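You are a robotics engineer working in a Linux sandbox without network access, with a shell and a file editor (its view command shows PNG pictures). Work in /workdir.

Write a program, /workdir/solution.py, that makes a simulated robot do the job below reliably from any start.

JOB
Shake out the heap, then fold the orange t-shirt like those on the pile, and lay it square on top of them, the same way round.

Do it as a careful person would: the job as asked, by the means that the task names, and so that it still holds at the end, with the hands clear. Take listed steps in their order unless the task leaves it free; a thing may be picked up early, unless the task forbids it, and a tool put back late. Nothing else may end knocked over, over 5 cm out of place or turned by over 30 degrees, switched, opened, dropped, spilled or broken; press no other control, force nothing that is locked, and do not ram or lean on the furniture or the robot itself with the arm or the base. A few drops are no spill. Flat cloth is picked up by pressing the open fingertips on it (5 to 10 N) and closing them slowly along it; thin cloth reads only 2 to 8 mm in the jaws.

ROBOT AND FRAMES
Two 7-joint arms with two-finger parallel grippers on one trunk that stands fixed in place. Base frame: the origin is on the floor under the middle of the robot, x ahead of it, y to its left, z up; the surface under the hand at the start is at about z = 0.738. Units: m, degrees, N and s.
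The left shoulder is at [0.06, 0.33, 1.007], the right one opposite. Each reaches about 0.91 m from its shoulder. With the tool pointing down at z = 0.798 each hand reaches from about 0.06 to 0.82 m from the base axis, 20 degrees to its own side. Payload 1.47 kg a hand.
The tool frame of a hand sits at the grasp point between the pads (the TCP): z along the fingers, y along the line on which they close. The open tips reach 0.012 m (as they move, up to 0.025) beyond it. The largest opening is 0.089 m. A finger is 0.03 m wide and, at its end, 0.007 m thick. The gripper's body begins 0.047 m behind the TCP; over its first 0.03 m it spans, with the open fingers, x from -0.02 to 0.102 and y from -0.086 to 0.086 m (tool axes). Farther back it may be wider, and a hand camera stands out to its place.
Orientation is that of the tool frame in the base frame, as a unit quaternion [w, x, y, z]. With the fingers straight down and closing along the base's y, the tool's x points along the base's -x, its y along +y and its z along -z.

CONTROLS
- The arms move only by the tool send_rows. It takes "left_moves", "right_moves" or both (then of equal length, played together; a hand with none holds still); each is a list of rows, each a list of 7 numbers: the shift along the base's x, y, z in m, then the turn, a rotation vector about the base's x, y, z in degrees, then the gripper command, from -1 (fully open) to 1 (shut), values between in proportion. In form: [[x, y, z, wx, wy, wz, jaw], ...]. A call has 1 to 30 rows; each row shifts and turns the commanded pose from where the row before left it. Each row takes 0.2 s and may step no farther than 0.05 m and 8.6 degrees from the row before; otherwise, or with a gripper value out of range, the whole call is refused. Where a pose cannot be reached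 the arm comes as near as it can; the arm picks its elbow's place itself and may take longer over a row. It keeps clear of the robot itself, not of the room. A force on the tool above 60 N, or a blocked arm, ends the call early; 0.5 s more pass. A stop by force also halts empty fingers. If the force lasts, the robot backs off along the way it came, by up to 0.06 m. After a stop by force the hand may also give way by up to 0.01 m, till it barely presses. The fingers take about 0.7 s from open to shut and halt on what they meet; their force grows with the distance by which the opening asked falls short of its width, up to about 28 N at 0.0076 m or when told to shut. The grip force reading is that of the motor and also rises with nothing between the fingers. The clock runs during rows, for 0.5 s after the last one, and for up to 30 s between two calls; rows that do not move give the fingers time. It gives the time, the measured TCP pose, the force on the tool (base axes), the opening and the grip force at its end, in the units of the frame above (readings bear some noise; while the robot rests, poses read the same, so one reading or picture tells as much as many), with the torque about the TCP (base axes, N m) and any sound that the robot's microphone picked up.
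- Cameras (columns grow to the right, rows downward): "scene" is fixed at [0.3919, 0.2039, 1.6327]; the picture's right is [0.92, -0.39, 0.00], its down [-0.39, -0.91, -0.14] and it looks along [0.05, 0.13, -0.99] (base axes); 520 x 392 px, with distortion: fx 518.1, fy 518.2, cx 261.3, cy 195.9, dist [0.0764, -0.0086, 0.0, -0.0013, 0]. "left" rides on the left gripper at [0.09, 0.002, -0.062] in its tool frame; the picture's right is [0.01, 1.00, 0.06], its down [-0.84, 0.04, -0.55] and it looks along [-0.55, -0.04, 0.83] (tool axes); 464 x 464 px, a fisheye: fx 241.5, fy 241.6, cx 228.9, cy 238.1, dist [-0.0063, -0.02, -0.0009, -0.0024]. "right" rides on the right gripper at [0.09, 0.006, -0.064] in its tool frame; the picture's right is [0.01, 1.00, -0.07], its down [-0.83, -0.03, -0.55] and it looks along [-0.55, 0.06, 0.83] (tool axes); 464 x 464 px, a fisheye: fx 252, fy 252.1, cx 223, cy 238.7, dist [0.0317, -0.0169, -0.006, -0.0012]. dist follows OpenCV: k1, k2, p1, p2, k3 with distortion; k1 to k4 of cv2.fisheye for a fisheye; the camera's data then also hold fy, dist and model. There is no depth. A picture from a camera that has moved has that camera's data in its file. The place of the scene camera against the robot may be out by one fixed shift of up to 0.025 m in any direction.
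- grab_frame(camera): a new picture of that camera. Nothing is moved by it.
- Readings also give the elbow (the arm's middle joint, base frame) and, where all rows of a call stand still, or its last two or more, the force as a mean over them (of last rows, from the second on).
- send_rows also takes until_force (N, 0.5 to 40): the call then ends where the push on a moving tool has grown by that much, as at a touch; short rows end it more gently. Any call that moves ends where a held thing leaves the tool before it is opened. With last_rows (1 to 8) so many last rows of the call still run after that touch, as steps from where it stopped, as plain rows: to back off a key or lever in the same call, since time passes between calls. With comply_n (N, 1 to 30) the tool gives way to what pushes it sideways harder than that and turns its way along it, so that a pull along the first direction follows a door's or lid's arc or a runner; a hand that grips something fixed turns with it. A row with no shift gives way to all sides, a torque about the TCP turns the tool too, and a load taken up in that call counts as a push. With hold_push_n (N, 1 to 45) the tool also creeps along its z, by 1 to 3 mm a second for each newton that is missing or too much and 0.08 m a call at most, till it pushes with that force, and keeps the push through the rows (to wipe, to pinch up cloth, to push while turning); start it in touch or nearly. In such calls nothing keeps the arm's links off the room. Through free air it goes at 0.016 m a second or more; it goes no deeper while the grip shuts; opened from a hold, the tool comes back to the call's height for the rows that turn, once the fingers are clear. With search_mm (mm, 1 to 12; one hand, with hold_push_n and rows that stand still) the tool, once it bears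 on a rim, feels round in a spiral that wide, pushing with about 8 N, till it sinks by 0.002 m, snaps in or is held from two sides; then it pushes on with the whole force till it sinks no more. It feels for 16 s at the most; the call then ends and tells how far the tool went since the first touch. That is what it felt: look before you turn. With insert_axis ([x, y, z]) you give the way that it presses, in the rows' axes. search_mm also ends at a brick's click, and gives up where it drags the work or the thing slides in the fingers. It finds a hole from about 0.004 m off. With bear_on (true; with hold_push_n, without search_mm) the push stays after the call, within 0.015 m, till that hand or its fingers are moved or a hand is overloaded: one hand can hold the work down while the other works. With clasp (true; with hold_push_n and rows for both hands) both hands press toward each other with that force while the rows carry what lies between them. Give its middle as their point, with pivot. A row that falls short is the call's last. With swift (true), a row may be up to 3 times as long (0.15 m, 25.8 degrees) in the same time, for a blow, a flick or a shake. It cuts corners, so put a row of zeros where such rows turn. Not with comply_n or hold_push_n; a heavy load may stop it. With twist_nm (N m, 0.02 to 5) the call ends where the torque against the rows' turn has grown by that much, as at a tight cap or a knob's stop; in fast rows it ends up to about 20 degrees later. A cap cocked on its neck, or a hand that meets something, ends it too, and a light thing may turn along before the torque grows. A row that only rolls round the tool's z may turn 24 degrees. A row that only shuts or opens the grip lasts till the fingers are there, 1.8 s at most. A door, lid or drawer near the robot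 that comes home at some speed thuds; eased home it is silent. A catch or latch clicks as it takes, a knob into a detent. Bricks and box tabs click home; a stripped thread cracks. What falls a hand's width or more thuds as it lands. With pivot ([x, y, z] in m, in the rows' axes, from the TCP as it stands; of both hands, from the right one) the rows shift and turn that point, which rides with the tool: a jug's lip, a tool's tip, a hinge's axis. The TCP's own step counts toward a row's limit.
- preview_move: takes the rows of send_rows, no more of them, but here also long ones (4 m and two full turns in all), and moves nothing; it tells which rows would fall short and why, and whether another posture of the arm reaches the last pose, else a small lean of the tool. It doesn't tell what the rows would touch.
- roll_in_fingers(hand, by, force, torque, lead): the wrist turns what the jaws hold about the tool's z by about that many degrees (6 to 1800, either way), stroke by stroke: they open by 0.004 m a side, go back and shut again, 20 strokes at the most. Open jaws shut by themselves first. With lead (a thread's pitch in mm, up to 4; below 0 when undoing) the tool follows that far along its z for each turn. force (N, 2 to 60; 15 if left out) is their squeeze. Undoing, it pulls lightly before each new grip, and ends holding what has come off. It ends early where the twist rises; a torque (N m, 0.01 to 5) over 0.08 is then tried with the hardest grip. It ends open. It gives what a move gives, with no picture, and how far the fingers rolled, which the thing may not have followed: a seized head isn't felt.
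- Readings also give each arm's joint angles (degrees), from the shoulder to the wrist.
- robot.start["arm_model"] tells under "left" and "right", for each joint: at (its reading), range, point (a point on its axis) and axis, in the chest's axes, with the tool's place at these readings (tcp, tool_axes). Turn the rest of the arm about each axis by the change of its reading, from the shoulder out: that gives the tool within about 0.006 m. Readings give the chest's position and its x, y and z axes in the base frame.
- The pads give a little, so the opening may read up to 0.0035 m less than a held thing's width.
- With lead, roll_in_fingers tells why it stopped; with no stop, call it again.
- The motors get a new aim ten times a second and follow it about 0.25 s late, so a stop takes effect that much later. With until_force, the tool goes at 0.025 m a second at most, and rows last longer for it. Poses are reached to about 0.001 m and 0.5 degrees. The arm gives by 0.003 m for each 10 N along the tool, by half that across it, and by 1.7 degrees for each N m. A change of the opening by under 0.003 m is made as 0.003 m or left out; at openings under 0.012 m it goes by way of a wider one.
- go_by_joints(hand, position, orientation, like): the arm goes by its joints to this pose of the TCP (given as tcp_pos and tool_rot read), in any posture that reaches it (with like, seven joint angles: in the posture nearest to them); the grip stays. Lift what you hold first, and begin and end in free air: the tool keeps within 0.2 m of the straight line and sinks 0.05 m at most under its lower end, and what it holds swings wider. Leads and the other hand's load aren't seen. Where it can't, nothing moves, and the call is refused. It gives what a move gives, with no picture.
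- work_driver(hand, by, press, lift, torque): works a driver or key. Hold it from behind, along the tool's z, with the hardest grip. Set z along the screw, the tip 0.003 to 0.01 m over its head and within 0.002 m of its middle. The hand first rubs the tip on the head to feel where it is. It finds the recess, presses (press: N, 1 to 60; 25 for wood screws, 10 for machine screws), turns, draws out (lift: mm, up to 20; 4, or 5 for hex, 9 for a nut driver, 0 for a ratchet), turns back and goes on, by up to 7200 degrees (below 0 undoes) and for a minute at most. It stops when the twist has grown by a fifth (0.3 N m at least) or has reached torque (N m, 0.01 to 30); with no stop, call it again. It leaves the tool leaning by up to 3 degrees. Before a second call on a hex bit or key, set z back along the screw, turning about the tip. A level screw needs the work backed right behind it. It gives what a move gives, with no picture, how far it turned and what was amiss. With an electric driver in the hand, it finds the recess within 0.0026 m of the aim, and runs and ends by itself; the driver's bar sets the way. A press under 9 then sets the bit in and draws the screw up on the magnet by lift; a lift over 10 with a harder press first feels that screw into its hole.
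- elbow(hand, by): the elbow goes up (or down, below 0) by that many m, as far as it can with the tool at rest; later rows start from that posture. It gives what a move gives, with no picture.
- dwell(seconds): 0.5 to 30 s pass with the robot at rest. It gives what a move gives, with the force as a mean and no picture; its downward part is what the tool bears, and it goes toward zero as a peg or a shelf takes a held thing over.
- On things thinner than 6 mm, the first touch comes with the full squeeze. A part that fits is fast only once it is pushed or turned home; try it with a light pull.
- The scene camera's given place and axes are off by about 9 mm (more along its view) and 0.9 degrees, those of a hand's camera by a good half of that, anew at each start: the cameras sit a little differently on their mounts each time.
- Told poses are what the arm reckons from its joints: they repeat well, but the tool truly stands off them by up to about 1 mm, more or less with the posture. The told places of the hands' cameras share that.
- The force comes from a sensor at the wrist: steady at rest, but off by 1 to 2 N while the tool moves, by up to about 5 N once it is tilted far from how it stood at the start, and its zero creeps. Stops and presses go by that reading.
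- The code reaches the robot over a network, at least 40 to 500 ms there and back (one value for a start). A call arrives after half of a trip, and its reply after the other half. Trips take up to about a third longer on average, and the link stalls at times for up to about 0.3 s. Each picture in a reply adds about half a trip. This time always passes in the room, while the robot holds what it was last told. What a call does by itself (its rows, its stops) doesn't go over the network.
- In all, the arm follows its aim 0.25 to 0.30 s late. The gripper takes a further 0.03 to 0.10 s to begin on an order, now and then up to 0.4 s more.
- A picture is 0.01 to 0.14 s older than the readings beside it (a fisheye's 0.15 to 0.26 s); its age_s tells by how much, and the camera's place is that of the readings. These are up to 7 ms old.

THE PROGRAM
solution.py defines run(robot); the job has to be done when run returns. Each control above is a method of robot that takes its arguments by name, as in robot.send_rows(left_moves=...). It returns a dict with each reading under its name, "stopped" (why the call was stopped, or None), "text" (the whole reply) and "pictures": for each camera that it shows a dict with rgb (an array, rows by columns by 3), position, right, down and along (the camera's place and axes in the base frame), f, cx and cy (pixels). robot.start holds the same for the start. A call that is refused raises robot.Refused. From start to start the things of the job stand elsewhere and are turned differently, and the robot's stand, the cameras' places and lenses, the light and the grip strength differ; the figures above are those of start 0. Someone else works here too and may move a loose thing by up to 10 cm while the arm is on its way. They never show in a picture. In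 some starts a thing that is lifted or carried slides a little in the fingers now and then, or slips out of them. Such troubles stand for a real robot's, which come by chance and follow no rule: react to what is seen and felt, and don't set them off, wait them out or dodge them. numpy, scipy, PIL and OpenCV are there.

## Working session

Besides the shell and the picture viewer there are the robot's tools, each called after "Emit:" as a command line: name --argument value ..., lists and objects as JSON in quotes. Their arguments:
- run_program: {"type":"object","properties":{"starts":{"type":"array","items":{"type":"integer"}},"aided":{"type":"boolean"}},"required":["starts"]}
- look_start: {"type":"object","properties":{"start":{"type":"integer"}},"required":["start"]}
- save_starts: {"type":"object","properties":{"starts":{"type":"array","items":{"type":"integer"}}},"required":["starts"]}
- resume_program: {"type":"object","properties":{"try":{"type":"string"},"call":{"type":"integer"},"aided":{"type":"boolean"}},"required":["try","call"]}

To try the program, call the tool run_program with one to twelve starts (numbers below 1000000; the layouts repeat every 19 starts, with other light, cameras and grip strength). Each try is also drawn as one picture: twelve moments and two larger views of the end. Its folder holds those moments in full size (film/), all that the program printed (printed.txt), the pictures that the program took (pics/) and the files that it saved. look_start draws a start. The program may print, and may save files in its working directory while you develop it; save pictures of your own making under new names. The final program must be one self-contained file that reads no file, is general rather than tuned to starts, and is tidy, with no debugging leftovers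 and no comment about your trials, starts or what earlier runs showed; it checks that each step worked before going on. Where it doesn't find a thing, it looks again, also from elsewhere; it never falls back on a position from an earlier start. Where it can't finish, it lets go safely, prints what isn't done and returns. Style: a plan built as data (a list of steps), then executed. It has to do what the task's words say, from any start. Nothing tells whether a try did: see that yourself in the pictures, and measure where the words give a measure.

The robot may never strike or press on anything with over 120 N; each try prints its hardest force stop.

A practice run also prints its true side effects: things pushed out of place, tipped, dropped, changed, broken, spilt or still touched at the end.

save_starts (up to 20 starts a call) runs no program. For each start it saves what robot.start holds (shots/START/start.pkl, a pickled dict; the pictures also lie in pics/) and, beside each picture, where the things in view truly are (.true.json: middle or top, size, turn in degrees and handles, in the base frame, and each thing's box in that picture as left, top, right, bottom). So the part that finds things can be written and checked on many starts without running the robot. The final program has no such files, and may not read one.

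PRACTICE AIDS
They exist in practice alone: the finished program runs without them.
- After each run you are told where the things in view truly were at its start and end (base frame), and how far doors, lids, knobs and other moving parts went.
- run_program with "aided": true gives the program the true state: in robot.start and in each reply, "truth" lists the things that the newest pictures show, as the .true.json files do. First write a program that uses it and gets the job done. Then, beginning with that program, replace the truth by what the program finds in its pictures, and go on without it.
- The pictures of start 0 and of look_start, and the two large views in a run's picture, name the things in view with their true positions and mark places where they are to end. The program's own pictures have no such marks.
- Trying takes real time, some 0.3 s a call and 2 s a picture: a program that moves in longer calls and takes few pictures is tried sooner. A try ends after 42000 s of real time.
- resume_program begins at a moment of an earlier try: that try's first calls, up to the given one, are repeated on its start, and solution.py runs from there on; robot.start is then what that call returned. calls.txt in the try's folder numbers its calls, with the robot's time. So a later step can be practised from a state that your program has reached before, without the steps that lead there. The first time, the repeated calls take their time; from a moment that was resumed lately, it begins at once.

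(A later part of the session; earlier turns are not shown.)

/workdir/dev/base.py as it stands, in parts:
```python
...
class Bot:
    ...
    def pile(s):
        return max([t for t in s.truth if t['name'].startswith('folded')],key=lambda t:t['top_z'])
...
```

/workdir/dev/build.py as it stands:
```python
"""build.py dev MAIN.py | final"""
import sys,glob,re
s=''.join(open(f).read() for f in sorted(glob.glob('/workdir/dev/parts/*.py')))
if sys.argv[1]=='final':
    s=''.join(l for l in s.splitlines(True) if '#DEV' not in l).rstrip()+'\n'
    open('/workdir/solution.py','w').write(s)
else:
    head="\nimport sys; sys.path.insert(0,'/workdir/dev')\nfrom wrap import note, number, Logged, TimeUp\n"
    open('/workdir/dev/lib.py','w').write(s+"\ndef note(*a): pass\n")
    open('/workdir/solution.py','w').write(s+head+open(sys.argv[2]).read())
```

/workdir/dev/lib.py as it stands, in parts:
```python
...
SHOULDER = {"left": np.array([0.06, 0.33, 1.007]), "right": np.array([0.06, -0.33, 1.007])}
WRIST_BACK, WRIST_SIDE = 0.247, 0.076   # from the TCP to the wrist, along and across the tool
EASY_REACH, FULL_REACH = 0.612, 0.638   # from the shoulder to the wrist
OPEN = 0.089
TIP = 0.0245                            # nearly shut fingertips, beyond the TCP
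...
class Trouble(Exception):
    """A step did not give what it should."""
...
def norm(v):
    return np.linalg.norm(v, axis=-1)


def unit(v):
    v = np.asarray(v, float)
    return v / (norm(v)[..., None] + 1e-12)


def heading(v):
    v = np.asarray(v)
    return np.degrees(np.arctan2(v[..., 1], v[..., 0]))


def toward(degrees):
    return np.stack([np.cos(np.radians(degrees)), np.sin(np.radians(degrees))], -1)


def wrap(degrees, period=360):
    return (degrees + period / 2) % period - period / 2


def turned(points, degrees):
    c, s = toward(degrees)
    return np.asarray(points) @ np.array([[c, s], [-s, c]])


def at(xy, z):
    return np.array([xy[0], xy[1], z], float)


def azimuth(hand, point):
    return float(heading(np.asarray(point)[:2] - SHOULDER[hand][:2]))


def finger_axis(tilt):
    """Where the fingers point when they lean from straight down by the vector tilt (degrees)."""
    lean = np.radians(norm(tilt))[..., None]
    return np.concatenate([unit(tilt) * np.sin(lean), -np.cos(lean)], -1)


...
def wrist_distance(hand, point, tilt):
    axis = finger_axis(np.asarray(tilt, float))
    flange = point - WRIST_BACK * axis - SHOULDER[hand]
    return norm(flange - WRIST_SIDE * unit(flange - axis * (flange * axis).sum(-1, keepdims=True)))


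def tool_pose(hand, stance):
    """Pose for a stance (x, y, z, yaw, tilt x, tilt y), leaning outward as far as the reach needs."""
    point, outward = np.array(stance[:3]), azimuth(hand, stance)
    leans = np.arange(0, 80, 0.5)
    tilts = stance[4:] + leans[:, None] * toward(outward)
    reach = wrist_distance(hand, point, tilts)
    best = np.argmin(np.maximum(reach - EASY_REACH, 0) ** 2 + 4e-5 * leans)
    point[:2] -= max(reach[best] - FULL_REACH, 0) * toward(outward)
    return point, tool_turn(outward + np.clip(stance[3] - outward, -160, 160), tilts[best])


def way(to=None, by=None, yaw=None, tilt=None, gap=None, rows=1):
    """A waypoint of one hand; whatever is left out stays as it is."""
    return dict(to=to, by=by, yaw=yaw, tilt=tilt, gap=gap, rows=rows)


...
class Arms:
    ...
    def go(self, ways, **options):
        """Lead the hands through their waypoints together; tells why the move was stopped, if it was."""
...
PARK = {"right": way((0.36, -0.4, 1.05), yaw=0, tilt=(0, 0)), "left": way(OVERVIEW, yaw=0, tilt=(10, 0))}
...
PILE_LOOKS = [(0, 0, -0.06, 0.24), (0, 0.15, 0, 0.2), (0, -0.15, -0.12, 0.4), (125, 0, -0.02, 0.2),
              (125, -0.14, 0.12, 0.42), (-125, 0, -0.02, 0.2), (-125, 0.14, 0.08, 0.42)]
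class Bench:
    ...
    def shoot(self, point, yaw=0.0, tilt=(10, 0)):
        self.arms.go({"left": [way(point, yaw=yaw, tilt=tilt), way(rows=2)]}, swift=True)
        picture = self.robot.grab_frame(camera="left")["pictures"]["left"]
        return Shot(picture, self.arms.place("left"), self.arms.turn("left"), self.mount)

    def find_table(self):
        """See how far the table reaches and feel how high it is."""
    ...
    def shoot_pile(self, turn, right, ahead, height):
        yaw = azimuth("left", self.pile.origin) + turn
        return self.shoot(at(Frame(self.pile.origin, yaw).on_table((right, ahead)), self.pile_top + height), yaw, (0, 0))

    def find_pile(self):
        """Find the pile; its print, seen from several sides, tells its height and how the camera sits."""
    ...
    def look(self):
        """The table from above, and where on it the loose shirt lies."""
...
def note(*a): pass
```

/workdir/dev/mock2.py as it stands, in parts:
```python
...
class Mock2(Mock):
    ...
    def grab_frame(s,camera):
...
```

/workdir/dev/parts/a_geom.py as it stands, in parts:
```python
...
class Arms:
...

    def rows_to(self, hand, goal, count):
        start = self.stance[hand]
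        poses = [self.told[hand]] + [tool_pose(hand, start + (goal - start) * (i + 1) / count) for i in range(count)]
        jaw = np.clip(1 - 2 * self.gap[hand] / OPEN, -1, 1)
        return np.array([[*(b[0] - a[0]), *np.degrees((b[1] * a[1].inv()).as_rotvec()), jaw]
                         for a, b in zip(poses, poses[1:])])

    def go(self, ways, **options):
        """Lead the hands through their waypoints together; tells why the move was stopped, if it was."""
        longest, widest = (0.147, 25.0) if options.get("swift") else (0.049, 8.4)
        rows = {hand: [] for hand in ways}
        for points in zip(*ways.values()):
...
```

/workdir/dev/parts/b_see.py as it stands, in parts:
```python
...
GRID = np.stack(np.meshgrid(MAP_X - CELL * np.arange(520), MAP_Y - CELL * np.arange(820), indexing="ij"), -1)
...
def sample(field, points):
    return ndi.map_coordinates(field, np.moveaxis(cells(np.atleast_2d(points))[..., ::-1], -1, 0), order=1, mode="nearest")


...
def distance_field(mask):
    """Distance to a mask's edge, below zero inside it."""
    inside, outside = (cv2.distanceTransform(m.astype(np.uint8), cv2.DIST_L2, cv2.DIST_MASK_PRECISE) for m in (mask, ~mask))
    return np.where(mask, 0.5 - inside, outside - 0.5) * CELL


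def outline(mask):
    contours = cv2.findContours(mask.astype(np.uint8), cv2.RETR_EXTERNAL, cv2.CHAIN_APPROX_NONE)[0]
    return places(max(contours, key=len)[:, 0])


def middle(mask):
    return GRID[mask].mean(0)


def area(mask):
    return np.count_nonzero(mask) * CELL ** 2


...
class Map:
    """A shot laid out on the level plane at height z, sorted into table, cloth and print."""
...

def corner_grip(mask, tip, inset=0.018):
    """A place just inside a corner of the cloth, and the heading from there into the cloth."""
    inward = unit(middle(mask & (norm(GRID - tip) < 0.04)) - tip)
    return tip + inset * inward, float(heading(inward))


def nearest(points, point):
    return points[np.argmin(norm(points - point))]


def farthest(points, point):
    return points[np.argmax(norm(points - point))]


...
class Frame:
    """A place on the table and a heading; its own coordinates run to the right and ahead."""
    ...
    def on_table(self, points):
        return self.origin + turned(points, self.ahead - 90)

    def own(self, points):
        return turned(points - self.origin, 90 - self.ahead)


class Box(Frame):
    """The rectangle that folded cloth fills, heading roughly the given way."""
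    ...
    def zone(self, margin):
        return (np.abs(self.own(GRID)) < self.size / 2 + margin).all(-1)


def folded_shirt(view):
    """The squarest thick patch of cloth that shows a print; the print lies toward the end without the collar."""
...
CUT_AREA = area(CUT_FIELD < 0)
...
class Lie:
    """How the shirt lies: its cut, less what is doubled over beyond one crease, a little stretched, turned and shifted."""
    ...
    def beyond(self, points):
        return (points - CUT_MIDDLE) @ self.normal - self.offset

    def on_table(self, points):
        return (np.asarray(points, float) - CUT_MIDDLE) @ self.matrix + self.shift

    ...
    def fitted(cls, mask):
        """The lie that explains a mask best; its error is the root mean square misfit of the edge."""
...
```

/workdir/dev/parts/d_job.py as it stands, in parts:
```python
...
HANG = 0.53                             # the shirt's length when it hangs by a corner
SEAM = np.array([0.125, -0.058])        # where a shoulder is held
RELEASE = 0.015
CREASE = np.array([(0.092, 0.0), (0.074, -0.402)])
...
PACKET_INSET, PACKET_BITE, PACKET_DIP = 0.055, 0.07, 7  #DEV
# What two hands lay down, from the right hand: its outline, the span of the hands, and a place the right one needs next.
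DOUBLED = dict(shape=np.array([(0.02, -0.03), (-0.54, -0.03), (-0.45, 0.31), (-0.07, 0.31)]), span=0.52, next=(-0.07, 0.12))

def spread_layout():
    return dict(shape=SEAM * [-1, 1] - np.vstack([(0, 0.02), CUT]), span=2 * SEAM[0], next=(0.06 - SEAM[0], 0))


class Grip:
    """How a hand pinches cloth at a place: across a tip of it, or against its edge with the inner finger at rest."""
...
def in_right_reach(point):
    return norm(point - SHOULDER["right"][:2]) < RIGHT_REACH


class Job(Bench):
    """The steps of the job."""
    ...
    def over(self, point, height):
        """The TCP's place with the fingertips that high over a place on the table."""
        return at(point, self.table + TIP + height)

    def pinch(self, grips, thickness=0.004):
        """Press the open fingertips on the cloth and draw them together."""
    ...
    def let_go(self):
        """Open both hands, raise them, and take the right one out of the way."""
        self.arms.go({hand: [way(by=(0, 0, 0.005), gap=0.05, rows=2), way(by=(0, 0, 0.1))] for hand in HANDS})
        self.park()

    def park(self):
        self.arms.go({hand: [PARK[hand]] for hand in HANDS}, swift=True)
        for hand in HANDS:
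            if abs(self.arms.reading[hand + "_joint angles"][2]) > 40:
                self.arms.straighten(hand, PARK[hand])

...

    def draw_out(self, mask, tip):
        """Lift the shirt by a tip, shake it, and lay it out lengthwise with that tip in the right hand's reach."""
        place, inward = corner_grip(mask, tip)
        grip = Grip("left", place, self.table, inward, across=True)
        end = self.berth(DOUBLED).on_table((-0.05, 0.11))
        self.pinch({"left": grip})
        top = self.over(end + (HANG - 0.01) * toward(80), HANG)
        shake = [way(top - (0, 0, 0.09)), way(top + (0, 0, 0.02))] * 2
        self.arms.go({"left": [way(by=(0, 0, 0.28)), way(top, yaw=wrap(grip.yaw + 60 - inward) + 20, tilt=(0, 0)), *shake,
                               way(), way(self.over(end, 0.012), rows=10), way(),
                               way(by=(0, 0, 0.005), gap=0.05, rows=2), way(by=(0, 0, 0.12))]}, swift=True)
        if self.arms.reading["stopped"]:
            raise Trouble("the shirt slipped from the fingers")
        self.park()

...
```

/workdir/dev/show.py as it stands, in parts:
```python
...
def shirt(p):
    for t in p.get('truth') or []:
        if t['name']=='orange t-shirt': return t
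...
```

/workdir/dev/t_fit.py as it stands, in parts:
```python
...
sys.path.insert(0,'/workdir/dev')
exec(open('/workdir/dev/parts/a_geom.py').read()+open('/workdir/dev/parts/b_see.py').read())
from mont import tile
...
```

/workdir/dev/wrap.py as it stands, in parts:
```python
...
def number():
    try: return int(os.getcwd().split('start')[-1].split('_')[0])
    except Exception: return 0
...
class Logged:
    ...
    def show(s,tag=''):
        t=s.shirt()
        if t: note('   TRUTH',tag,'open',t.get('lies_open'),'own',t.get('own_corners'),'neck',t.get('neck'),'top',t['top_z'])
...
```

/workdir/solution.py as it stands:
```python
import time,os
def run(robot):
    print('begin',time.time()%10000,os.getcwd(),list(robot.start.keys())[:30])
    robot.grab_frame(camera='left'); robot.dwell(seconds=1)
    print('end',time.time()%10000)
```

View /tmp/m.png

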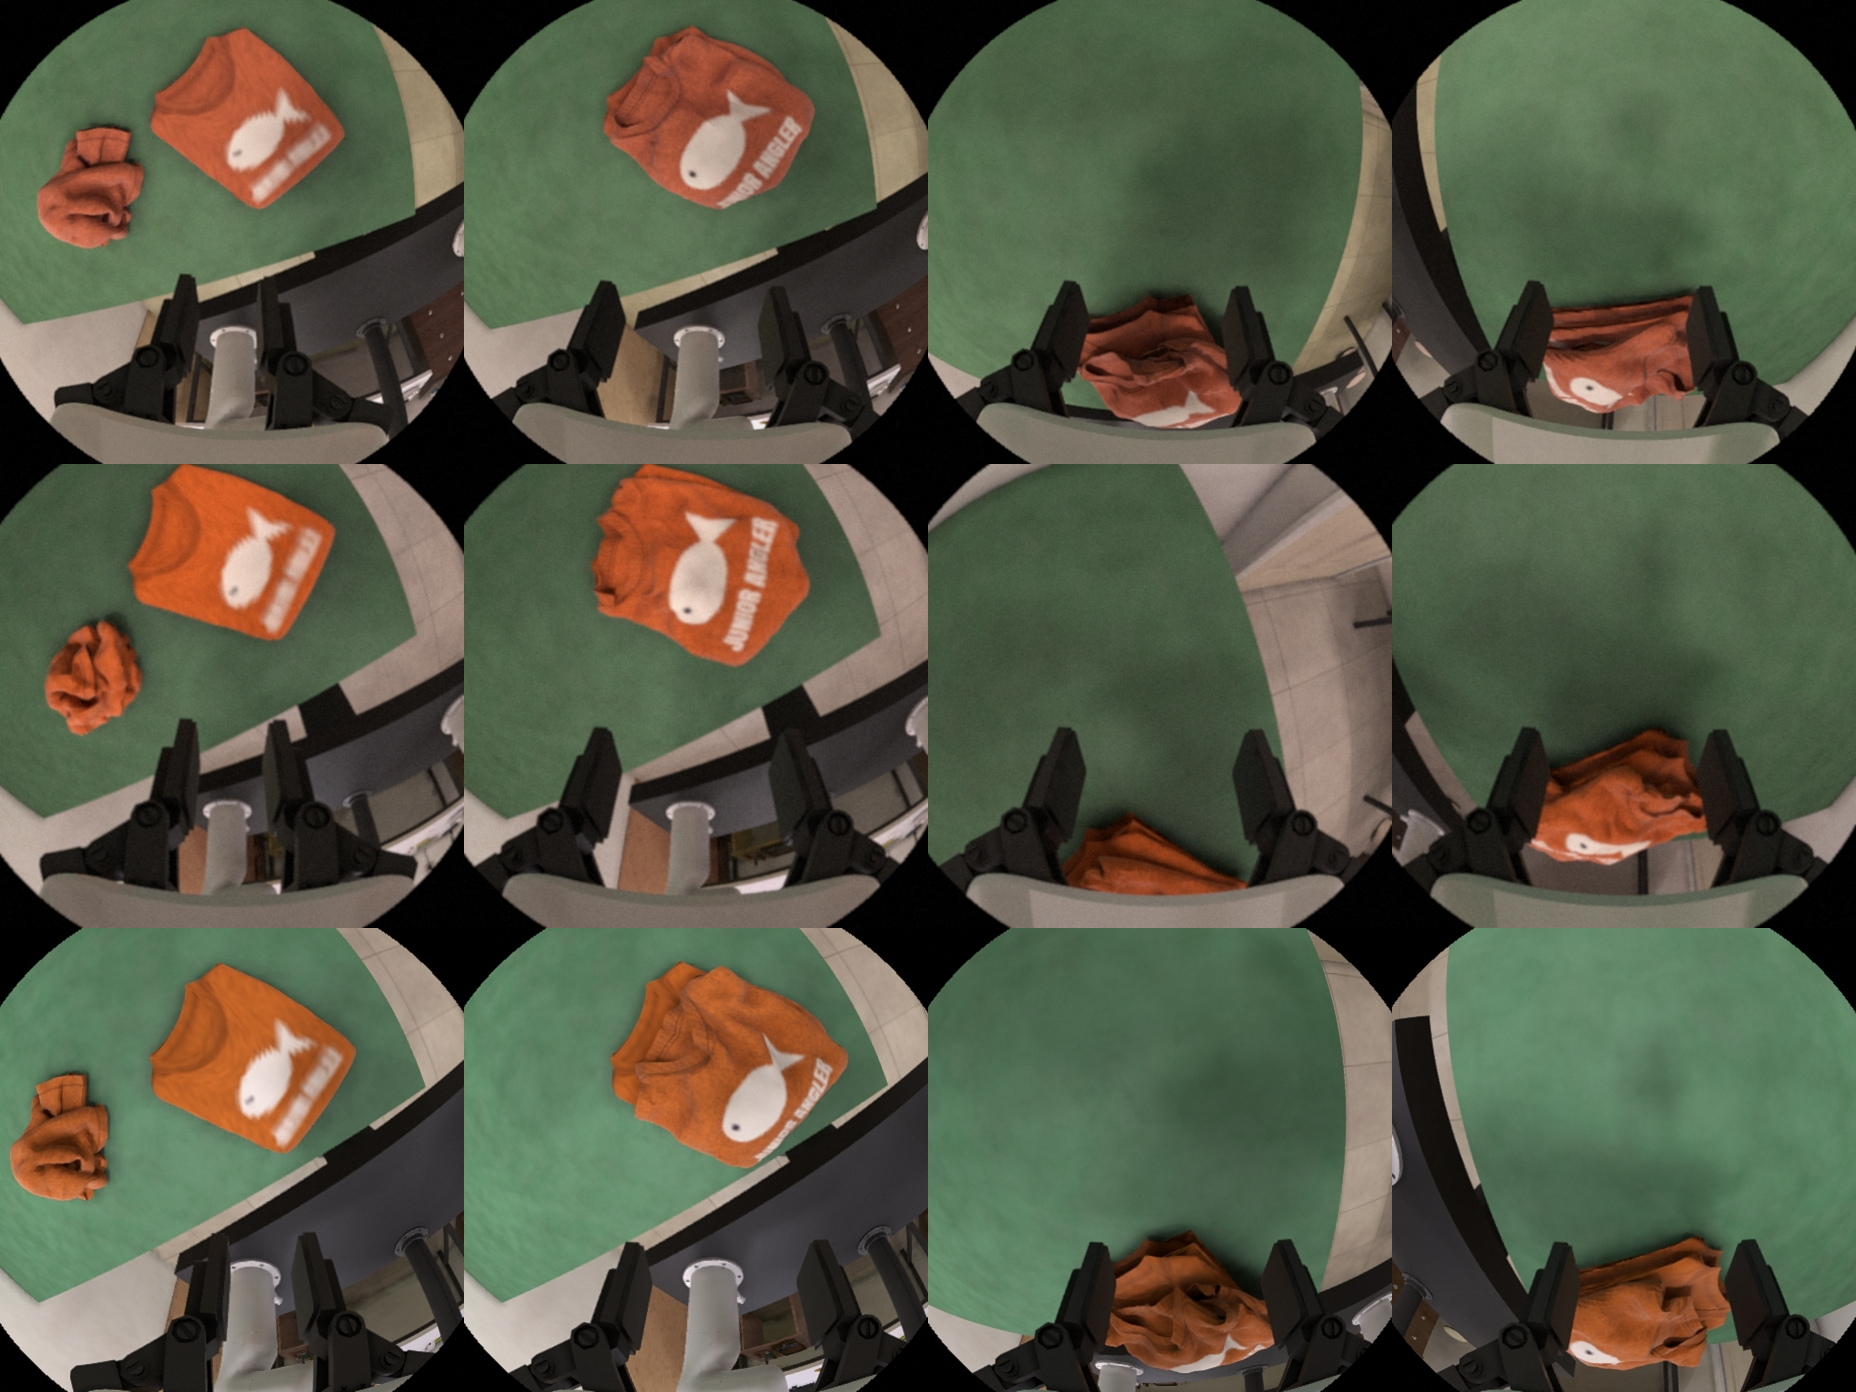

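```bash
cd /workdir/dev && cp parts/d_job.py d_job_006.py && python3 - <<'E'
s=open('parts/d_job.py').read()
a=s.index('RELEASE = 0.015'); b=s.index('# What two hands lay down')
s=s[:a]+'''ARMHOLE, CUFF = np.array([0.145, -0.1]), np.array([0.215, -0.135])
V = dict(roll=0, lean=0, corner=0.022, hem=0.0, crease=0.09, final="S", half_lean=30, half_arch=0.4, tug=True)  #DEV
'''+s[b:]
a=s.index('    def draw_out(')
s=s[:a]+'''    def carry(self, ways, **options):
        if self.arms.go(ways, **options):
            raise Trouble("the cloth slipped from the fingers")

    def draw_out(self, mask, tip):
        """Lift the shirt by a tip, shake it, and lay it out lengthwise with that tip in the right hand's reach."""
        place, inward = corner_grip(mask, tip)
        grip = Grip("left", place, self.table, inward, across=True, bite=0.03)
        end = self.berth(DOUBLED).on_table((-0.05, 0.11))
        self.pinch({"left": grip})
        top = self.over(end + (HANG - 0.01) * toward(80), HANG)
        shake = [way(top - (0, 0, 0.09)), way(top + (0, 0, 0.02))] * 2
        self.carry({"left": [way(by=(0, 0, 0.28)), way(top, yaw=wrap(grip.yaw + 60 - inward) + 20, tilt=(0, 0)), *shake, way(),
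                             way(self.over(end + 0.05 * toward(80), 0.05), rows=9), way(self.over(end, 0.02), rows=2),
                             way(gap=0.05), way(by=(0, 0, 0.12))]}, swift=True)
        self.park()

    def shake_open(self, grips, layout):
        """Lift the shirt with both hands, draw it taut, shake it, and trail it flat onto the table."""
        arms, berth, hang = self.arms, self.berth(layout), layout["shape"][:, 1].max()
        between = grips["left"].place - grips["right"].place
        turn, span = wrap(berth.ahead + 90 - heading(between)), min(norm(between), layout["span"]) - 0.01
        travel = np.arange(0.2, hang + 0.08, 0.005)
        far = travel[norm(berth.on_table(np.c_[0 * travel, travel]) - SHOULDER["right"][:2]) < 0.86].max(initial=0.2)
        note('berth', berth.origin, berth.ahead, 'far', far, 'span', span, 'turn', turn)  #DEV
        roll = lambda hand: V["roll"] * (hand == "left") * (layout is not DOUBLED) * toward(berth.ahead + 90)  #DEV

        def both(stations):
            return {hand: [way(self.over(berth.on_table((-span * (hand == "left"), ahead)), height), yaw=grip.yaw + turn,
                               tilt=turned(grip.tilt, turn) + roll(hand)) for ahead, height in stations] for hand, grip in grips.items()}

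        self.pinch(grips)
        self.carry({hand: [way(by=(0, 0, 0.25))] + ways for hand, ways in both([(0.1, hang + 0.04)] * 2).items()}, swift=True)
        apart = at(toward(berth.ahead + 90), 0) * (1.18 * layout["span"] - span) / 2
        arms.go({"left": [way(by=apart, rows=10)], "right": [way(by=-apart, rows=10)]}, until_force=3.5)
        span = layout["slack"] * norm(arms.place("left") - arms.place("right"))
        note('span', span)  #DEV
        self.carry(both([(0.1, hang + 0.13), (0.1, hang + 0.03)] * 2), swift=True)
        self.carry({hand: ways + [way(by=(0, 0, 0.005), gap=0.05, rows=2), way(by=(0, 0, 0.09))] for hand, ways in
                    both([(far, hang + 0.03), (far - 0.02, hang - 0.02), (0.04, 0.045), (0, 0.02)]).items()})
        self.park()

    def two_grips(self, right, left, **how):
        """Grips of both hands at (place, inward) each, or None if the arms cannot take them together."""
        line = heading(left[0] - right[0])
        if in_right_reach(right[0]) and 25 < line < 160 and norm(left[0] - right[0]) > 0.18 and azimuth("left", left[0]) > 12:
            return {"left": Grip("left", left[0], self.table, left[1], facing=line, **how),
                    "right": Grip("right", right[0], self.table, right[1], **how)}

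    def spread(self):
        """Shake the shirt out until it lies flat on its front with the collar toward the robot."""
        last = None
        for _ in range(24):
            view, mask = self.look()
            self.robot.show('look')  #DEV
            edge = outline(mask)
            edge = edge[(sample(self.room, edge) > 0.005) & (sample(distance_field(self.pile.zone(0)), edge) > 0.025)]
            lie = Lie.fitted(mask) if area(mask) > 0.575 * CUT_AREA else None
            face = 1 if area(view.white & mask) > 2e-5 else -1
            known = lie is not None and lie.error < 0.0125
            note('STATE area', area(mask) / CUT_AREA, 'fit', lie and (lie.error, lie.values, face), known)  #DEV
            shoulders, corners, tip = None, None, farthest(edge, middle(mask))
            if known:
                neck, hem = lie.on_table([(0, 0), (0, -0.4)])
                if face < 0 and area(mask) > 0.95 * CUT_AREA and lie.error < 0.008 and abs(wrap(lie.angle - 85)) < 25:
                    self.shirt = Frame(neck, heading(neck - hem))
                    return
                seams, diagonal = SEAM * [(face, 1), (-face, 1)], np.array([(0.255 * face, -0.102), (-0.17 * face, -0.42)])
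                tip, other = (nearest(edge, end) for end in lie.on_table(diagonal))
                if lie.beyond(seams).max() < -0.03:
                    shoulders = self.two_grips(*[(seam, heading(hem - neck)) for seam in lie.on_table(seams)])
                if lie.beyond(diagonal[1]) < -0.1 and last != "doubled again":
                    corners = self.two_grips(corner_grip(mask, tip), corner_grip(mask, other), across=True, bite=0.03)
            elif last == "drawn out":
                held = edge[np.argmin(edge @ toward(80))]
                tip = farthest(edge, held)
                note('length', norm(tip - held))  #DEV
                if norm(tip - held) > 0.46:
                    corners = self.two_grips(corner_grip(mask, held), corner_grip(mask, tip), across=True, bite=0.03)
            elif last:
                tip = edge[np.argmax(edge @ toward(-8))]
            note('ACT', 'C' if shoulders else 'B' if corners else 'A')  #DEV
            try:
                if shoulders:
                    self.shake_open(shoulders, spread_layout())
                    last = "spread"
                elif corners:
                    self.shake_open(corners, DOUBLED)
                    last = "doubled again" if known else "doubled"
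                else:
                    self.draw_out(mask, tip)
                    last = "drawn out"
            except Trouble as trouble:
                note('TROUBLE', trouble)  #DEV
                self.let_go()
                last = None
        raise Trouble("the shirt would not lie flat")

    def watch(self, point):  #DEV
        """Set the right hand's camera to look at a place from the side."""  #DEV
        d = azimuth("right", point) + 15  #DEV
        self.arms.go({"right": [way(self.over(point - 0.3 * toward(d), 0.13), yaw=d, tilt=72 * toward(d), gap=OPEN)]}, swift=True)  #DEV

    def slide_off(self, onward):
        """Open the fingers and stroke the edge that they held flat."""
        step = at(toward(onward), 0)
        return [way(by=0.006 * step, gap=0.028, rows=2), way(by=0.035 * step + (0, 0, 0.004), rows=2), way(by=(0, 0, 0.09))]

    def turn_over(self, place, inward, target, onward, rest, via=None, bite=0.035, thickness=0.004, lean=0, arch=0.4):
        """Pinch an edge and carry it over in an arch, to end that high above the table and point onward."""
        turn = wrap(onward - inward)
        grip = Grip("left", place, self.table, inward, bite=bite, facing=azimuth("left", place) - turn / 2)
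        self.pinch({"left": grip}, thickness)
        ways = []
        if via is not None and norm(via - place) > 0.02:
            place = via
            ways.append(way(self.over(via, 0.02), yaw=grip.yaw + 0.3 * turn))
        for share, height in ((0.15, 0.5), (0.42, 1), (0.7, 0.75), (1, 0)):
            tilt = share * lean * toward(onward + 180)
            point = at(place + share * (target - place), self.table + rest + height * arch * norm(target - place))
            ways.append(way(point - TIP * finger_axis(tilt), yaw=grip.yaw + (0.3 + 0.7 * share) * turn, tilt=tilt, rows=2))
        self.carry({"left": ways}); self.robot.grab_frame(camera="right"); ways = []  #DEV
        self.carry({"left": ways + self.slide_off(onward)})

    def side_of_shirt(self, side):
        points = self.shirt.own(GRID[self.look()[1]]) * [side, 1]
        self.robot.grab_frame(camera="right")  #DEV
        return points

    def fold_corner(self, side):
        """Carry a corner of the hem to the middle."""
        self.watch(self.shirt.on_table((0, -0.22)))  #DEV
        points = self.side_of_shirt(side)
        along = points[points[:, 0] > 0.11, 1].min() + V["corner"]
        place = np.array([points[np.abs(points[:, 1] - along) < 0.006, 0].max() - 0.025, along])
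        target = np.array([V["hem"] + 0.2 * (V["corner"] - 0.022), along + 0.018])
        note('fold_corner', side, place, target)  #DEV
        self.turn_over(self.shirt.on_table(place * [side, 1]), self.shirt.ahead + 90 * side,
                       self.shirt.on_table(target * [side, 1]), self.shirt.ahead + 75 * side, 0.018 + V["lean"] / 5000, lean=V["lean"])

    def fold_sleeve(self, side):
        """Carry a sleeve across the back."""
        points = self.side_of_shirt(side)
        sleeve = points[(points[:, 0] > 0.165) & (points[:, 1] > -0.28)]
        end = sleeve[norm(sleeve) > np.percentile(norm(sleeve), 99) - 0.03].mean(0)
        axis, proper = unit(end - ARMHOLE), unit(CUFF - ARMHOLE)
        reach = ((sleeve - end) @ axis)[np.abs((sleeve - end) @ turned(axis, 90)) < 0.008].max()
        place, via = end + (reach - 0.025) * axis, CUFF - 0.025 * proper
        target = np.array([2 * V["crease"] - via[0], via[1]])
        note('fold_sleeve', side, place, heading(axis), target)  #DEV
        mirror = np.array([side, 1])
        bearing = lambda v: heading(v * mirror) + self.shirt.ahead - 90
        self.turn_over(self.shirt.on_table(place * mirror), bearing(-axis), self.shirt.on_table(target * mirror),
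                       bearing(proper * [-1, 1]), 0.022 - 0.004 * side + V["lean"] / 5000, lean=V["lean"],
                       via=self.shirt.on_table(via * mirror) if V["tug"] else None)

    def fold_hem(self):
        """Carry the hem over onto the shoulders."""
        mask = self.look()[1]
        self.robot.grab_frame(camera="right")  #DEV
        strip = Box(mask, self.shirt.ahead)
        points = self.shirt.own(GRID[mask])
        hem = np.array([points[points[:, 1] < -0.36, 0].mean(), points[np.abs(points[:, 0]) < 0.02, 1].min()])
        note('strip', strip.origin, strip.ahead, strip.size, hem)  #DEV
        place, target = self.shirt.on_table([hem + (0, 0.04), (points[points[:, 1] > -0.12, 0].mean(), -0.05)])
        self.turn_over(place, self.shirt.ahead, target, self.shirt.ahead, 0.035, bite=0.05, thickness=0.012,
                       lean=V["half_lean"], arch=V["half_arch"])

    def both_grips(self, frame, along, inward, half_span, bite):
        """Grips of both hands side by side at one end of the folded shirt, and their offsets across it."""
        away = wrap(frame.ahead - 180)
        sides = {"left": half_span, "right": -half_span}
        grips = {hand: Grip(hand, frame.on_table((side, along)), self.table, inward, bite=bite, facing=away + 90,
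                            least_lean=32 * (hand == "right")) for hand, side in sides.items()}
        grips["left"].tilt = 12 * toward(away - 90)
        return grips, sides

    def lay_on_pile(self):
        """Take the folded shirt by its fold and trail it onto the pile, collar first."""
        packet = Box(self.look()[1], self.shirt.ahead)
        self.robot.grab_frame(camera="right")  #DEV
        note('packet', packet.origin, packet.ahead, packet.size)  #DEV
        length, inset = packet.size[1], 0.03
        if V["final"] == "F2":
            grips, sides = self.both_grips(packet, inset - length / 2, packet.ahead, 0.055, 0.045)
        else:
            self.arms.go({"right": [PARK["right"]]}, swift=True); self.watch(self.pile.origin)  #DEV
            grips, sides = {"left": Grip("left", packet.on_table((0, inset - length / 2)), self.table, packet.ahead, bite=0.045, facing=-90)}, {"left": 0}
        self.pinch(grips, 0.025)
        turn, hang = wrap(self.pile.ahead - packet.ahead - 180), length - inset + 0.005
        lift = [(packet, inset - length / 2 + back * hang, self.table + up * hang, 0, 0) for back, up in ((0.15, 0.5), (0.55, 0.95), (0.9, 1.4))]
        lay = [(self.pile, length / 2 - back * hang, self.pile_top + up * hang, turn, lean)
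               for back, up, lean in ((-0.1, 1.2, 0), (-0.1, 1.2, 0), (-0.05, 1.0, 10), (0.42, 0.62, 25), (0.88, 0.2, 35), (1, 0.16, 35))]
        self.take_along(grips, sides, lift + lay[:2])
        self.robot.grab_frame(camera="right"); self.robot.show('carried')  #DEV
        self.take_along(grips, sides, lay[2:])
        self.robot.grab_frame(camera="right"); self.robot.show('laid')  #DEV
        self.carry({hand: self.slide_off(self.pile.ahead + 180) for hand in grips})
        self.park()

    def take_along(self, grips, sides, stations):
        """Lead the fingertips through stations: (frame, place along it, height, turn since the pinch, lean ahead)."""
        ways = {hand: [] for hand in grips}
        for frame, along, z, turn, lean in stations:
            for hand, grip in grips.items():
                tips, tilt = at(frame.on_table((-sides[hand] if frame is self.pile else sides[hand], along)), z), turned(grip.tilt, turn)
                tilt = tilt * (0.5 if frame is self.pile and hand == "right" else 1) + lean * toward(frame.ahead)
                axis = tool_pose(hand, np.r_[tips + (0, 0, TIP), grip.yaw + turn, tilt])[1].apply([0, 0, 1])
                ways[hand].append(way(tips - TIP * axis, yaw=grip.yaw + turn, tilt=tilt, rows=2))
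        self.carry(ways)

    def fold_on_pile(self):
        """Take the narrowed shirt by its shoulders, lay its lower half on the pile and fold the upper half over it."""
        points = self.side_of_shirt(1)
        top = points[points[:, 1] > -0.09]
        strip = Frame(self.shirt.on_table((np.percentile(top[:, 0], [2, 98]).mean(), 0)), self.shirt.ahead)
        shoulder, hem = np.percentile(top[:, 1], 97), np.percentile(points[:, 1], 1)
        note('strip', np.percentile(top[:, 0], [2, 98]), shoulder, hem)  #DEV
        inset = 0.04
        held = shoulder - inset
        grips, sides = self.both_grips(strip, held, strip.ahead + 180, 0.07, 0.05)
        self.pinch(grips, 0.014)
        turn, hang, half = wrap(self.pile.ahead - strip.ahead - 180), held - hem, self.pile.size[1] / 2
        lift = [(strip, held - back * hang, self.table + up * hang, 0, 0) for back, up in ((0.1, 0.3), (0.35, 0.75), (0.35, 1.18))]
        lay = [(self.pile, along, self.pile_top + up, turn, lean) for along, up, lean in (
            (half - 0.015, hang + 0.03, 0), (half - 0.015, hang + 0.03, 0), (half - 0.03, hang - 0.005, 0), (0.01 - half, hang - 2 * half + 0.05, 0),
            (0.01 - half, hang - 2 * half + 0.02, -10), (-0.01, 0.125, -20), (half - inset, 0.025, -30))]
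        self.take_along(grips, sides, lift + lay[:2])
        self.robot.grab_frame(camera="left"); self.robot.grab_frame(camera="scene"); self.robot.show('carried')  #DEV
        self.take_along(grips, sides, lay[2:5])
        self.robot.grab_frame(camera="left"); self.robot.grab_frame(camera="scene"); self.robot.show('half')  #DEV
        self.take_along(grips, sides, lay[5:])
        self.carry({hand: self.slide_off(self.pile.ahead) for hand in grips})
        self.park()

    def check_pile(self):
        view = Map(self.shoot_pile(*PILE_LOOKS[0]), self.pile_top + 0.008)
        self.robot.show('final')  #DEV
        for d in (self.pile.ahead - 90, self.pile.ahead - 130):  #DEV
            self.shoot(at(self.pile.origin - 0.22 * toward(d), self.pile_top + 0.06), d, 75 * toward(d))  #DEV
        box = folded_shirt(view)
        note('final', box and (box.origin, box.ahead, box.size))  #DEV
        self.park()
        self.watch(self.pile.origin + 0.08 * toward(55)); self.robot.grab_frame(camera="right"); self.park()  #DEV

'''
s=s.replace('span=0.52, next=(-0.07, 0.12))','span=0.52, slack=0.94, next=(-0.07, 0.12))').replace('span=2 * SEAM[0], next','span=2 * SEAM[0], slack=0.975, next')
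open('parts/d_job.py','w').write(s)
s=open('parts/b_see.py').read().replace('def corner_grip(mask, tip, inset=0.018)','def corner_grip(mask, tip, inset=0.013)')
open('parts/b_see.py','w').write(s)
E
cat > m_full.py <<'E'
import traceback
def run(robot):
    global SEAM
    robot=Logged(robot,limit=4200); j=robot.job=Job(robot); N=number()%12
    SEAM=np.array([(0.125,-0.058),(0.15,-0.068)][N//2%2])
    V.update(final=('S','F1','F2')[N%3],roll=(0,25)[N%2],lean=(0,30)[N//6],corner=(0.022,0.06)[N//3%2],hem=(0.0,0.02)[N%4 in(1,2)],half_arch=(0.4,0.5)[N%2])
    note('VARIANT',SEAM,V)
    try:
        j.find_table(); j.find_pile(); j.spread(); robot.limit=5400
        end=[(j.fold_on_pile,())] if V['final']=='S' else [(j.fold_hem,()),(j.lay_on_pile,())]
        for f,a in [(f,(s,)) for s in(1,-1) for f in (j.fold_corner,j.fold_sleeve)]+end+[(j.check_pile,())]:
            for _ in range(2):
                try: f(*a); break
                except Trouble as e: note('TROUBLE',e); j.let_go()
    except (Exception,TimeUp) as e:
        note(traceback.format_exc()); print('EXC',repr(e)[:100])
E
cd .. && python3 dev/build.py dev dev/m_full.py && (timeout 280 python3 dev/mock2.py 0 1 & timeout 280 python3 dev/mock2.py 2 11; wait); for n in 0 1 2 11; do echo == $n; grep -E '^(ACT|TROUBLE|Trace|  File|[A-Za-z]*Error|fold_|strip|packet|final)|REFUSED|reach' /tmp/runs/x_start$n/log.txt | cut -c1-150 | tr '\n' ';'; done
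```

```text
MOCK: short 171 {'right': (0.053, array([0.322, 0.396, 0.902]), array([  62.,   71.,   49.,   25.,  128.,  -53., -171.]))}
MOCK: short 175 {'right': (0.084, array([0.334, 0.426, 0.767]), array([  59.,   86.,   72.,   28.,   98.,  -49., -164.]))}
EXC AssertionError(array([  0.082 ,  -0.0302,   0.068 , -11.7235,   2.4865,  34.5896,   1.    ]))
0 ok 294 mount [ 0.0005  0.0002  0.0033 -0.0016 -0.0148 -0.0038] pile [0.486 0.068] 16.8 0.738
EXC Trouble('the shirt would not lie flat')
1 ok 437 mount [ 0.0023 -0.0036 -0.001  -0.0059  0.0053  0.0043] pile [0.44  0.143] 2.1 0.749
EXC Trouble('the shirt would not lie flat')
2 ok 580 mount [ 0.0001  0.0009 -0.0077  0.0028  0.0031 -0.0023] pile [0.44  0.075] 28.8 0.75
MOCK: short 198 {'right': (0.078, array([0.39 , 0.417, 0.914]), array([  55.,   74.,   66.,   28.,  109.,  -50., -168.]))}
EXC AssertionError(array([ 0.0226,  0.0477,  0.0024, -7.3654,  3.4631,  0.6965, -0.0112]))
11 ok 332 mount [-0.0024 -0.0001 -0.0007  0.0038 -0.0002 -0.0026] pile [0.504 0.153] -2.0 0.749
== 0
ACT A;ACT B;ACT A;ACT A;ACT B;ACT C;ACT A;ACT B;ACT C;fold_corner 1 [ 0.1282 -0.3746] [ 0.     -0.3566];fold_sleeve 1 [ 0.1962 -0.1258] -26.7747 [-0.0126 -0.1238];fold_corner -1 [ 0.127  -0.3766] [ 0.     -0.3586];fold_sleeve -1 [ 0.201  -0.1346] -31.7233 [-0.0126 -0.1238];strip [-0.1746  0.1863] -0.0013 -0.3924;Traceback (most recent call last):;  File "/workdir/solution.py", line 892, in run;  File "/workdir/solution.py", line 861, in fold_on_pile;  File "/workdir/solution.py", line 841, in take_along;  File "/workdir/solution.py", line 633, in carry;  File "/workdir/solution.py", line 161, in go;  File "/workdir/dev/wrap.py", line 24, in call;  File "/workdir/dev/mock2.py", line 46, in send_rows;  File "/workdir/dev/mock.py", line 49, in send_rows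;AssertionError: [  0.082   -0.0302   0.068  -11.7235   2.4865  34.5896   1.    ];== 1
ACT A;ACT B;ACT A;ACT A;ACT B;ACT A;ACT B;ACT B;TROUBLE the fingers closed on nothing;ACT B;TROUBLE the fingers closed on nothing;ACT B;TROUBLE the fingers closed on nothing;ACT B;TROUBLE the fingers closed on nothing;ACT B;TROUBLE the fingers closed on nothing;ACT B;TROUBLE the fingers closed on nothing;ACT B;TROUBLE the fingers closed on nothing;ACT B;TROUBLE the fingers closed on nothing;ACT B;TROUBLE the fingers closed on nothing;ACT B;TROUBLE the fingers closed on nothing;ACT B;TROUBLE the fingers closed on nothing;ACT B;TROUBLE the fingers closed on nothing;ACT B;TROUBLE the fingers closed on nothing;ACT B;TROUBLE the fingers closed on nothing;ACT B;TROUBLE the fingers closed on nothing;ACT B;TROUBLE the fingers closed on nothing;ACT B;TROUBLE the fingers closed on nothing;Traceback (most recent call last):;  File "/workdir/solution.py", line 888, in run;  File "/workdir/solution.py", line 728, in spread;== 2
ACT A;ACT A;ACT A;ACT A;ACT B;ACT A;ACT B;TROUBLE the fingers closed on nothing;ACT A;ACT B;ACT C;ACT C;ACT B;ACT C;ACT C;ACT B;ACT C;ACT C;ACT B;ACT C;ACT C;ACT B;ACT C;ACT C;ACT B;Traceback (most recent call last):;  File "/workdir/solution.py", line 888, in run;  File "/workdir/solution.py", line 728, in spread;== 11
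ACT A;ACT B;ACT A;ACT A;ACT A;ACT A;ACT A;ACT B;TROUBLE the fingers closed on nothing;ACT A;ACT A;ACT B;ACT C;fold_corner 1 [ 0.1265 -0.3353] [ 0.0076 -0.3173];fold_sleeve 1 [ 0.1811 -0.1326] -42.1465 [-0.0126 -0.1238];fold_corner -1 [ 0.1255 -0.3364] [ 0.0076 -0.3184];fold_sleeve -1 [ 0.1959 -0.1366] -35.6921 [-0.0126 -0.1238];strip [0.4402 0.4888] 180.8415 [0.3741 0.3899] [-0.0164 -0.3964];packet [0.3246 0.4966] 161.8415 [0.3948 0.1892];Traceback (most recent call last):;  File "/workdir/solution.py", line 892, in run;  File "/workdir/solution.py", line 820, in lay_on_pile;  File "/workdir/solution.py", line 600, in pinch;  File "/workdir/solution.py", line 161, in go;  File "/workdir/dev/wrap.py", line 24, in call;  File "/workdir/dev/mock2.py", line 46, in send_rows;  File "/workdir/dev/mock.py", line 49, in send_rows;AssertionError: [ 0.0226  0.0477  0.0024 -7.3654  3.4631  0.6965 -0.0112];
```

```bash
cd /workdir/dev && python3 - <<'E'
s=open('parts/a_geom.py').read()
a=s.index('    def rows_to('); b=s.index('    def go(')
s=s[:a]+'''    def rows_to(self, hand, goal, count):
        """Rows along the way to a stance; they also make up for how far the hand stands off its last one."""
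        start, shares = self.stance[hand], np.linspace(0, 1, count + 1)
        poses = [tool_pose(hand, start + share * (goal - start)) for share in shares]
        off, askew = self.told[hand][0] - poses[0][0], (self.told[hand][1] * poses[0][1].inv()).as_rotvec()
        poses = [(point + left * off, Rotation.from_rotvec(left * askew) * turn) for left, (point, turn) in zip(1 - shares, poses)]
        jaw = np.clip(1 - 2 * self.gap[hand] / OPEN, -1, 1)
        return np.array([[*(b[0] - a[0]), *np.degrees((b[1] * a[1].inv()).as_rotvec()), jaw]
                         for a, b in zip(poses, poses[1:])])

'''+s[b:]
open('parts/a_geom.py','w').write(s)
s=open('parts/d_job.py').read()
s=s.replace('''    def draw_out(self, mask, tip):
        """Lift the shirt by a tip, shake it, and lay it out lengthwise with that tip in the right hand's reach."""
        place, inward = corner_grip(mask, tip)
''','''    def draw_out(self, place, inward):
        """Lift the shirt by a tip, shake it, and lay it out lengthwise with that tip in the right hand's reach."""
''')
s=s.replace("self.draw_out(mask, tip)","self.draw_out(*corner_grip(mask, tip))").replace("corner_grip(mask, tip)","corner_grip(mask, tip, inset)").replace("corner_grip(mask, other)","corner_grip(mask, other, inset)").replace("corner_grip(mask, held)","corner_grip(mask, held, inset)")
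s=s.replace("        last = None\n        for _ in range(24):\n","        last, misses = None, 0\n        for _ in range(24):\n            inset = 0.014 + 0.012 * (misses % 3)\n").replace("                last = None\n","                last, misses = None, misses + 1\n")
s=s.replace('''        if V["final"] == "F2":
''','''        if V["final"] == "F2":
            self.park()  #DEV
''').replace('''        inset = 0.04
''','''        inset = 0.04
        self.park()  #DEV
''')
open('parts/d_job.py','w').write(s)
s=open('parts/b_see.py').read().replace('def corner_grip(mask, tip, inset=0.013)','def corner_grip(mask, tip, inset)')
open('parts/b_see.py','w').write(s)
E
cat > m_mock.py <<'E'
def run(robot):
    C=robot.cloth; z0=robot.z0
    robot=Logged(robot); j=robot.job=Job(robot); N=number()
    j.find_table(); j.find_pile(); b=j.berth(spread_layout()); j.shirt=Frame(b.on_table((-SEAM[0],SEAM[1])),b.ahead+180)
    def put(stage):
        q=C.uv.copy()
        if stage>0: q[:,0]=np.where(abs(q[:,0])>0.088,np.sign(q[:,0])*0.176-q[:,0],q[:,0])
        if stage>1: q[:,1]=np.where(q[:,1]<-0.205,-0.41-q[:,1],q[:,1])
        C.p=np.c_[j.shirt.on_table(q),np.full(len(q),z0)]; C.v*=0
    V['lean']=30
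    for name,stage,fs in (('sides',0,[(f,(s,)) for s in(1,-1) for f in (j.fold_corner,j.fold_sleeve)]),('S',1,[(j.fold_on_pile,())]),('hem',1,[(j.fold_hem,())]),('F1',2,[(j.lay_on_pile,())]),('F2',2,[(j.lay_on_pile,()),(j.check_pile,())])):
        V['final']=name; print(N,name,robot.n)
        for f,a in fs:
            if f!=j.check_pile: put(stage)
            try: f(*a)
            except Trouble as e: print('TROUBLE',e); j.let_go()
E
cd .. && python3 dev/build.py dev dev/m_mock.py && (timeout 280 python3 dev/mock2.py 0 1 3 >/tmp/o1 2>&1 & timeout 280 python3 dev/mock2.py 6 11 2 > /tmp/o2 2>&1; wait); cat /tmp/o1 /tmp/o2 | cut -c1-170
```

```text
0 sides 23
0 S 65
0 hem 85
0 F1 95
MOCK: short 100 {'right': (0.031, array([ 0.327, -0.187,  0.893]), array([  26.,  -46.,  -39.,  181.,   88.,   37., -146.]))}
MOCK: short 110 {'right': (0.01, array([ 0.333, -0.229,  0.924]), array([  7., -58., -20., 181.,  57.,  42., -94.]))}
0 F2 110
MOCK: short 123 {'left': (0.008, array([0.456, 0.122, 0.884]), array([ 11.,  -9.,  16., 151., -44.,  12., 175.]))}
0 ok 188 mount [ 0.0005  0.0002  0.0033 -0.0016 -0.0148 -0.0038] pile [0.486 0.068] 16.8 0.738
1 sides 23
1 S 65
1 hem 85
1 F1 95
1 F2 110
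MOCK: short 123 {'left': (0.02, array([0.361, 0.202, 0.838]), array([ 32., -17.,   6., 181.,  27., -23., 100.]))}
1 ok 187 mount [ 0.0023 -0.0036 -0.001  -0.0059  0.0053  0.0043] pile [0.44  0.143] 2.1 0.749
3 sides 23
3 S 65
3 hem 85
MOCK: short 93 {'left': (0.014, array([0.333, 0.404, 0.821]), array([ -6., -32.,  -2., 181.,  51.,   6.,  27.]))}
MOCK: into table 95 left [0.2589 0.3946 0.7491]
MOCK: into table 95 left [0.2415 0.3961 0.7511]
3 F1 95
MOCK: short 98 {'left': (0.177, array([0.355, 0.584, 1.296]), array([  89.,  -33.,  -73.,   62.,  140.,  -95., -175.]))}
MOCK: short 102 {'left': (0.338, array([0.439, 0.595, 1.364]), array([ 105.,  -35.,  -80.,   60.,  140.,  -95., -175.]))}
MOCK: short 106 {'right': (0.015, array([ 0.288, -0.273,  0.928]), array([-12., -70., -32., 181.,  27.,  63., -83.]))}
MOCK: short 115 {'left': (0.031, array([0.306, 0.032, 0.861]), array([ 175.,   25., -116.,  158.,  -30.,   19.,   -0.]))}
3 F2 117
MOCK: short 142 {'right': (0.03, array([ 0.315, -0.168,  0.888]), array([  33.,  -46.,  -43.,  181.,   88.,   36., -148.]))}
3 ok 196 mount [ 0.0029  0.0024  0.0035  0.0027  0.0039 -0.0039] pile [0.409 0.03 ] 0.6 0.733
6 sides 23
6 S 65
6 hem 84
6 F1 94
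6 F2 110
MOCK: short 123 {'left': (0.01, array([0.584, 0.106, 0.933]), array([  4.,  10.,  23., 117., -29.,  37., 175.]))}
6 ok 194 mount [-0.0026  0.0046  0.0039  0.0032 -0.0029 -0.0057] pile [0.588 0.031] 39.6 0.742
11 sides 23
11 S 65
11 hem 85
11 F1 95
11 F2 110
MOCK: short 126 {'left': (0.021, array([0.41 , 0.472, 1.192]), array([  95.,  -37.,  -69.,   75.,  142.,  -95., -146.]))}
11 ok 190 mount [-0.0024 -0.0001 -0.0007  0.0038 -0.0002 -0.0026] pile [0.504 0.153] -2.0 0.749
2 sides 23
2 S 65
2 hem 85
2 F1 95
MOCK: short 100 {'right': (0.076, array([ 0.298, -0.185,  0.904]), array([   7.,  -53.,  -30.,  181.,   70.,   51., -130.]))}
MOCK: short 110 {'right': (0.012, array([ 0.31 , -0.228,  0.934]), array([ -6., -63., -15., 181.,  53.,  57., -94.]))}
2 F2 110
MOCK: short 131 {'left': (0.012, array([0.334, 0.229, 0.887]), array([  15.,  -49.,  -24.,  181.,   67.,   33., -112.]))}
MOCK: short 137 {'right': (0.005, array([ 0.348, -0.122,  0.904]), array([  86.,  -94.,  -80.,  178.,   59.,  -29., -137.]))}
2 ok 195 mount [ 0.0001  0.0009 -0.0077  0.0028  0.0031 -0.0023] pile [0.44  0.075] 28.8 0.75
```

```bash
cd /workdir/dev && python3 - <<'E'
s=open('parts/a_geom.py').read()
s=s.replace("EASY_REACH, FULL_REACH = 0.612, 0.638   # from the shoulder to the wrist","LEAST_REACH, EASY_REACH, FULL_REACH = 0.17, 0.612, 0.638    # from the shoulder to the wrist")
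s=s.replace("leaning outward as far as the reach needs","leaning out or in as far as the reach needs").replace("leans = np.arange(0, 80, 0.5)","leans = np.arange(-40, 80, 0.5)")
s=s.replace("np.maximum(reach - EASY_REACH, 0) ** 2 + 4e-5 * leans)","(reach - np.clip(reach, LEAST_REACH, EASY_REACH)) ** 2 + 4e-5 * np.abs(leans))")
open('parts/a_geom.py','w').write(s)
s=open('parts/d_job.py').read()
s=s.replace('d = azimuth("right", point) + 15  #DEV','d = 90  #DEV').replace("self.over(point - 0.3 * toward(d), 0.13), yaw=d, tilt=72 * toward(d)","self.over(point - 0.32 * toward(d), 0.1), yaw=d, tilt=62 * toward(d)")
s=s.replace("for d in (self.pile.ahead - 90, self.pile.ahead - 130):","for d in (-100,):").replace("self.shoot(at(self.pile.origin - 0.22 * toward(d), self.pile_top + 0.06), d, 75 * toward(d))","self.shoot(at(self.pile.origin - 0.28 * toward(d), self.pile_top + 0.06), d, 60 * toward(d))").replace("self.watch(self.pile.origin + 0.08 * toward(55))","self.watch(self.pile.origin)")
open('parts/d_job.py','w').write(s)
E
cd .. && python3 dev/build.py dev dev/m_mock.py && (timeout 280 python3 dev/mock2.py 0 1 3 8 >/tmp/o1 2>&1 & timeout 280 python3 dev/mock2.py 6 11 2 10 > /tmp/o2 2>&1; wait); cat /tmp/o1 /tmp/o2 | grep -E 'MOCK|ok|TROUB|rror' | cut -c1-170; cd dev; python3 -c "
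import lib as L,numpy as np
for x in (0.26,0.3,0.34): print(L.wrist_distance('left',np.array([x,0.4,0.77]),[(0,0),(15,0),(30,0)]))"
```

```text
0 ok 190 mount [ 0.0005  0.0002  0.0033 -0.0016 -0.0148 -0.0038] pile [0.486 0.068] 16.8 0.738
1 ok 186 mount [ 0.0023 -0.0036 -0.001  -0.0059  0.0053  0.0043] pile [0.44  0.143] 2.1 0.749
3 ok 190 mount [ 0.0029  0.0024  0.0035  0.0027  0.0039 -0.0039] pile [0.409 0.03 ] 0.6 0.733
MOCK: short 123 {'left': (0.023, array([0.439, 0.116, 0.834]), array([ -7.,   0.,  47., 145., 108.,  -4.,   8.]))}
8 ok 187 mount [-0.0009  0.0067  0.0024  0.0031 -0.0121 -0.0095] pile [0.492 0.043] -14.1 0.743
MOCK: short 123 {'left': (0.01, array([0.583, 0.106, 0.933]), array([  4.,  10.,  23., 117., -29.,  37., 175.]))}
6 ok 190 mount [-0.0026  0.0046  0.0039  0.0032 -0.0029 -0.0057] pile [0.588 0.031] 39.6 0.742
11 ok 183 mount [-0.0024 -0.0001 -0.0007  0.0038 -0.0002 -0.0026] pile [0.504 0.153] -2.0 0.749
2 ok 188 mount [ 0.0001  0.0009 -0.0077  0.0028  0.0031 -0.0023] pile [0.44  0.075] 28.8 0.75
MOCK: short 123 {'right': (0.01, array([ 0.381, -0.004,  0.86 ]), array([   9.,    0.,   48.,  152.,   50.,   -9., -104.]))}
10 ok 186 mount [ 0.0014 -0.0029  0.0021 -0.0026  0.0015  0.009 ] pile [0.398 0.067] 21.4 0.741
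[0.13626363 0.08064842 0.05964656]
[0.17428712 0.11690645 0.08677073]
[0.21285243 0.15442101 0.11857202]
```

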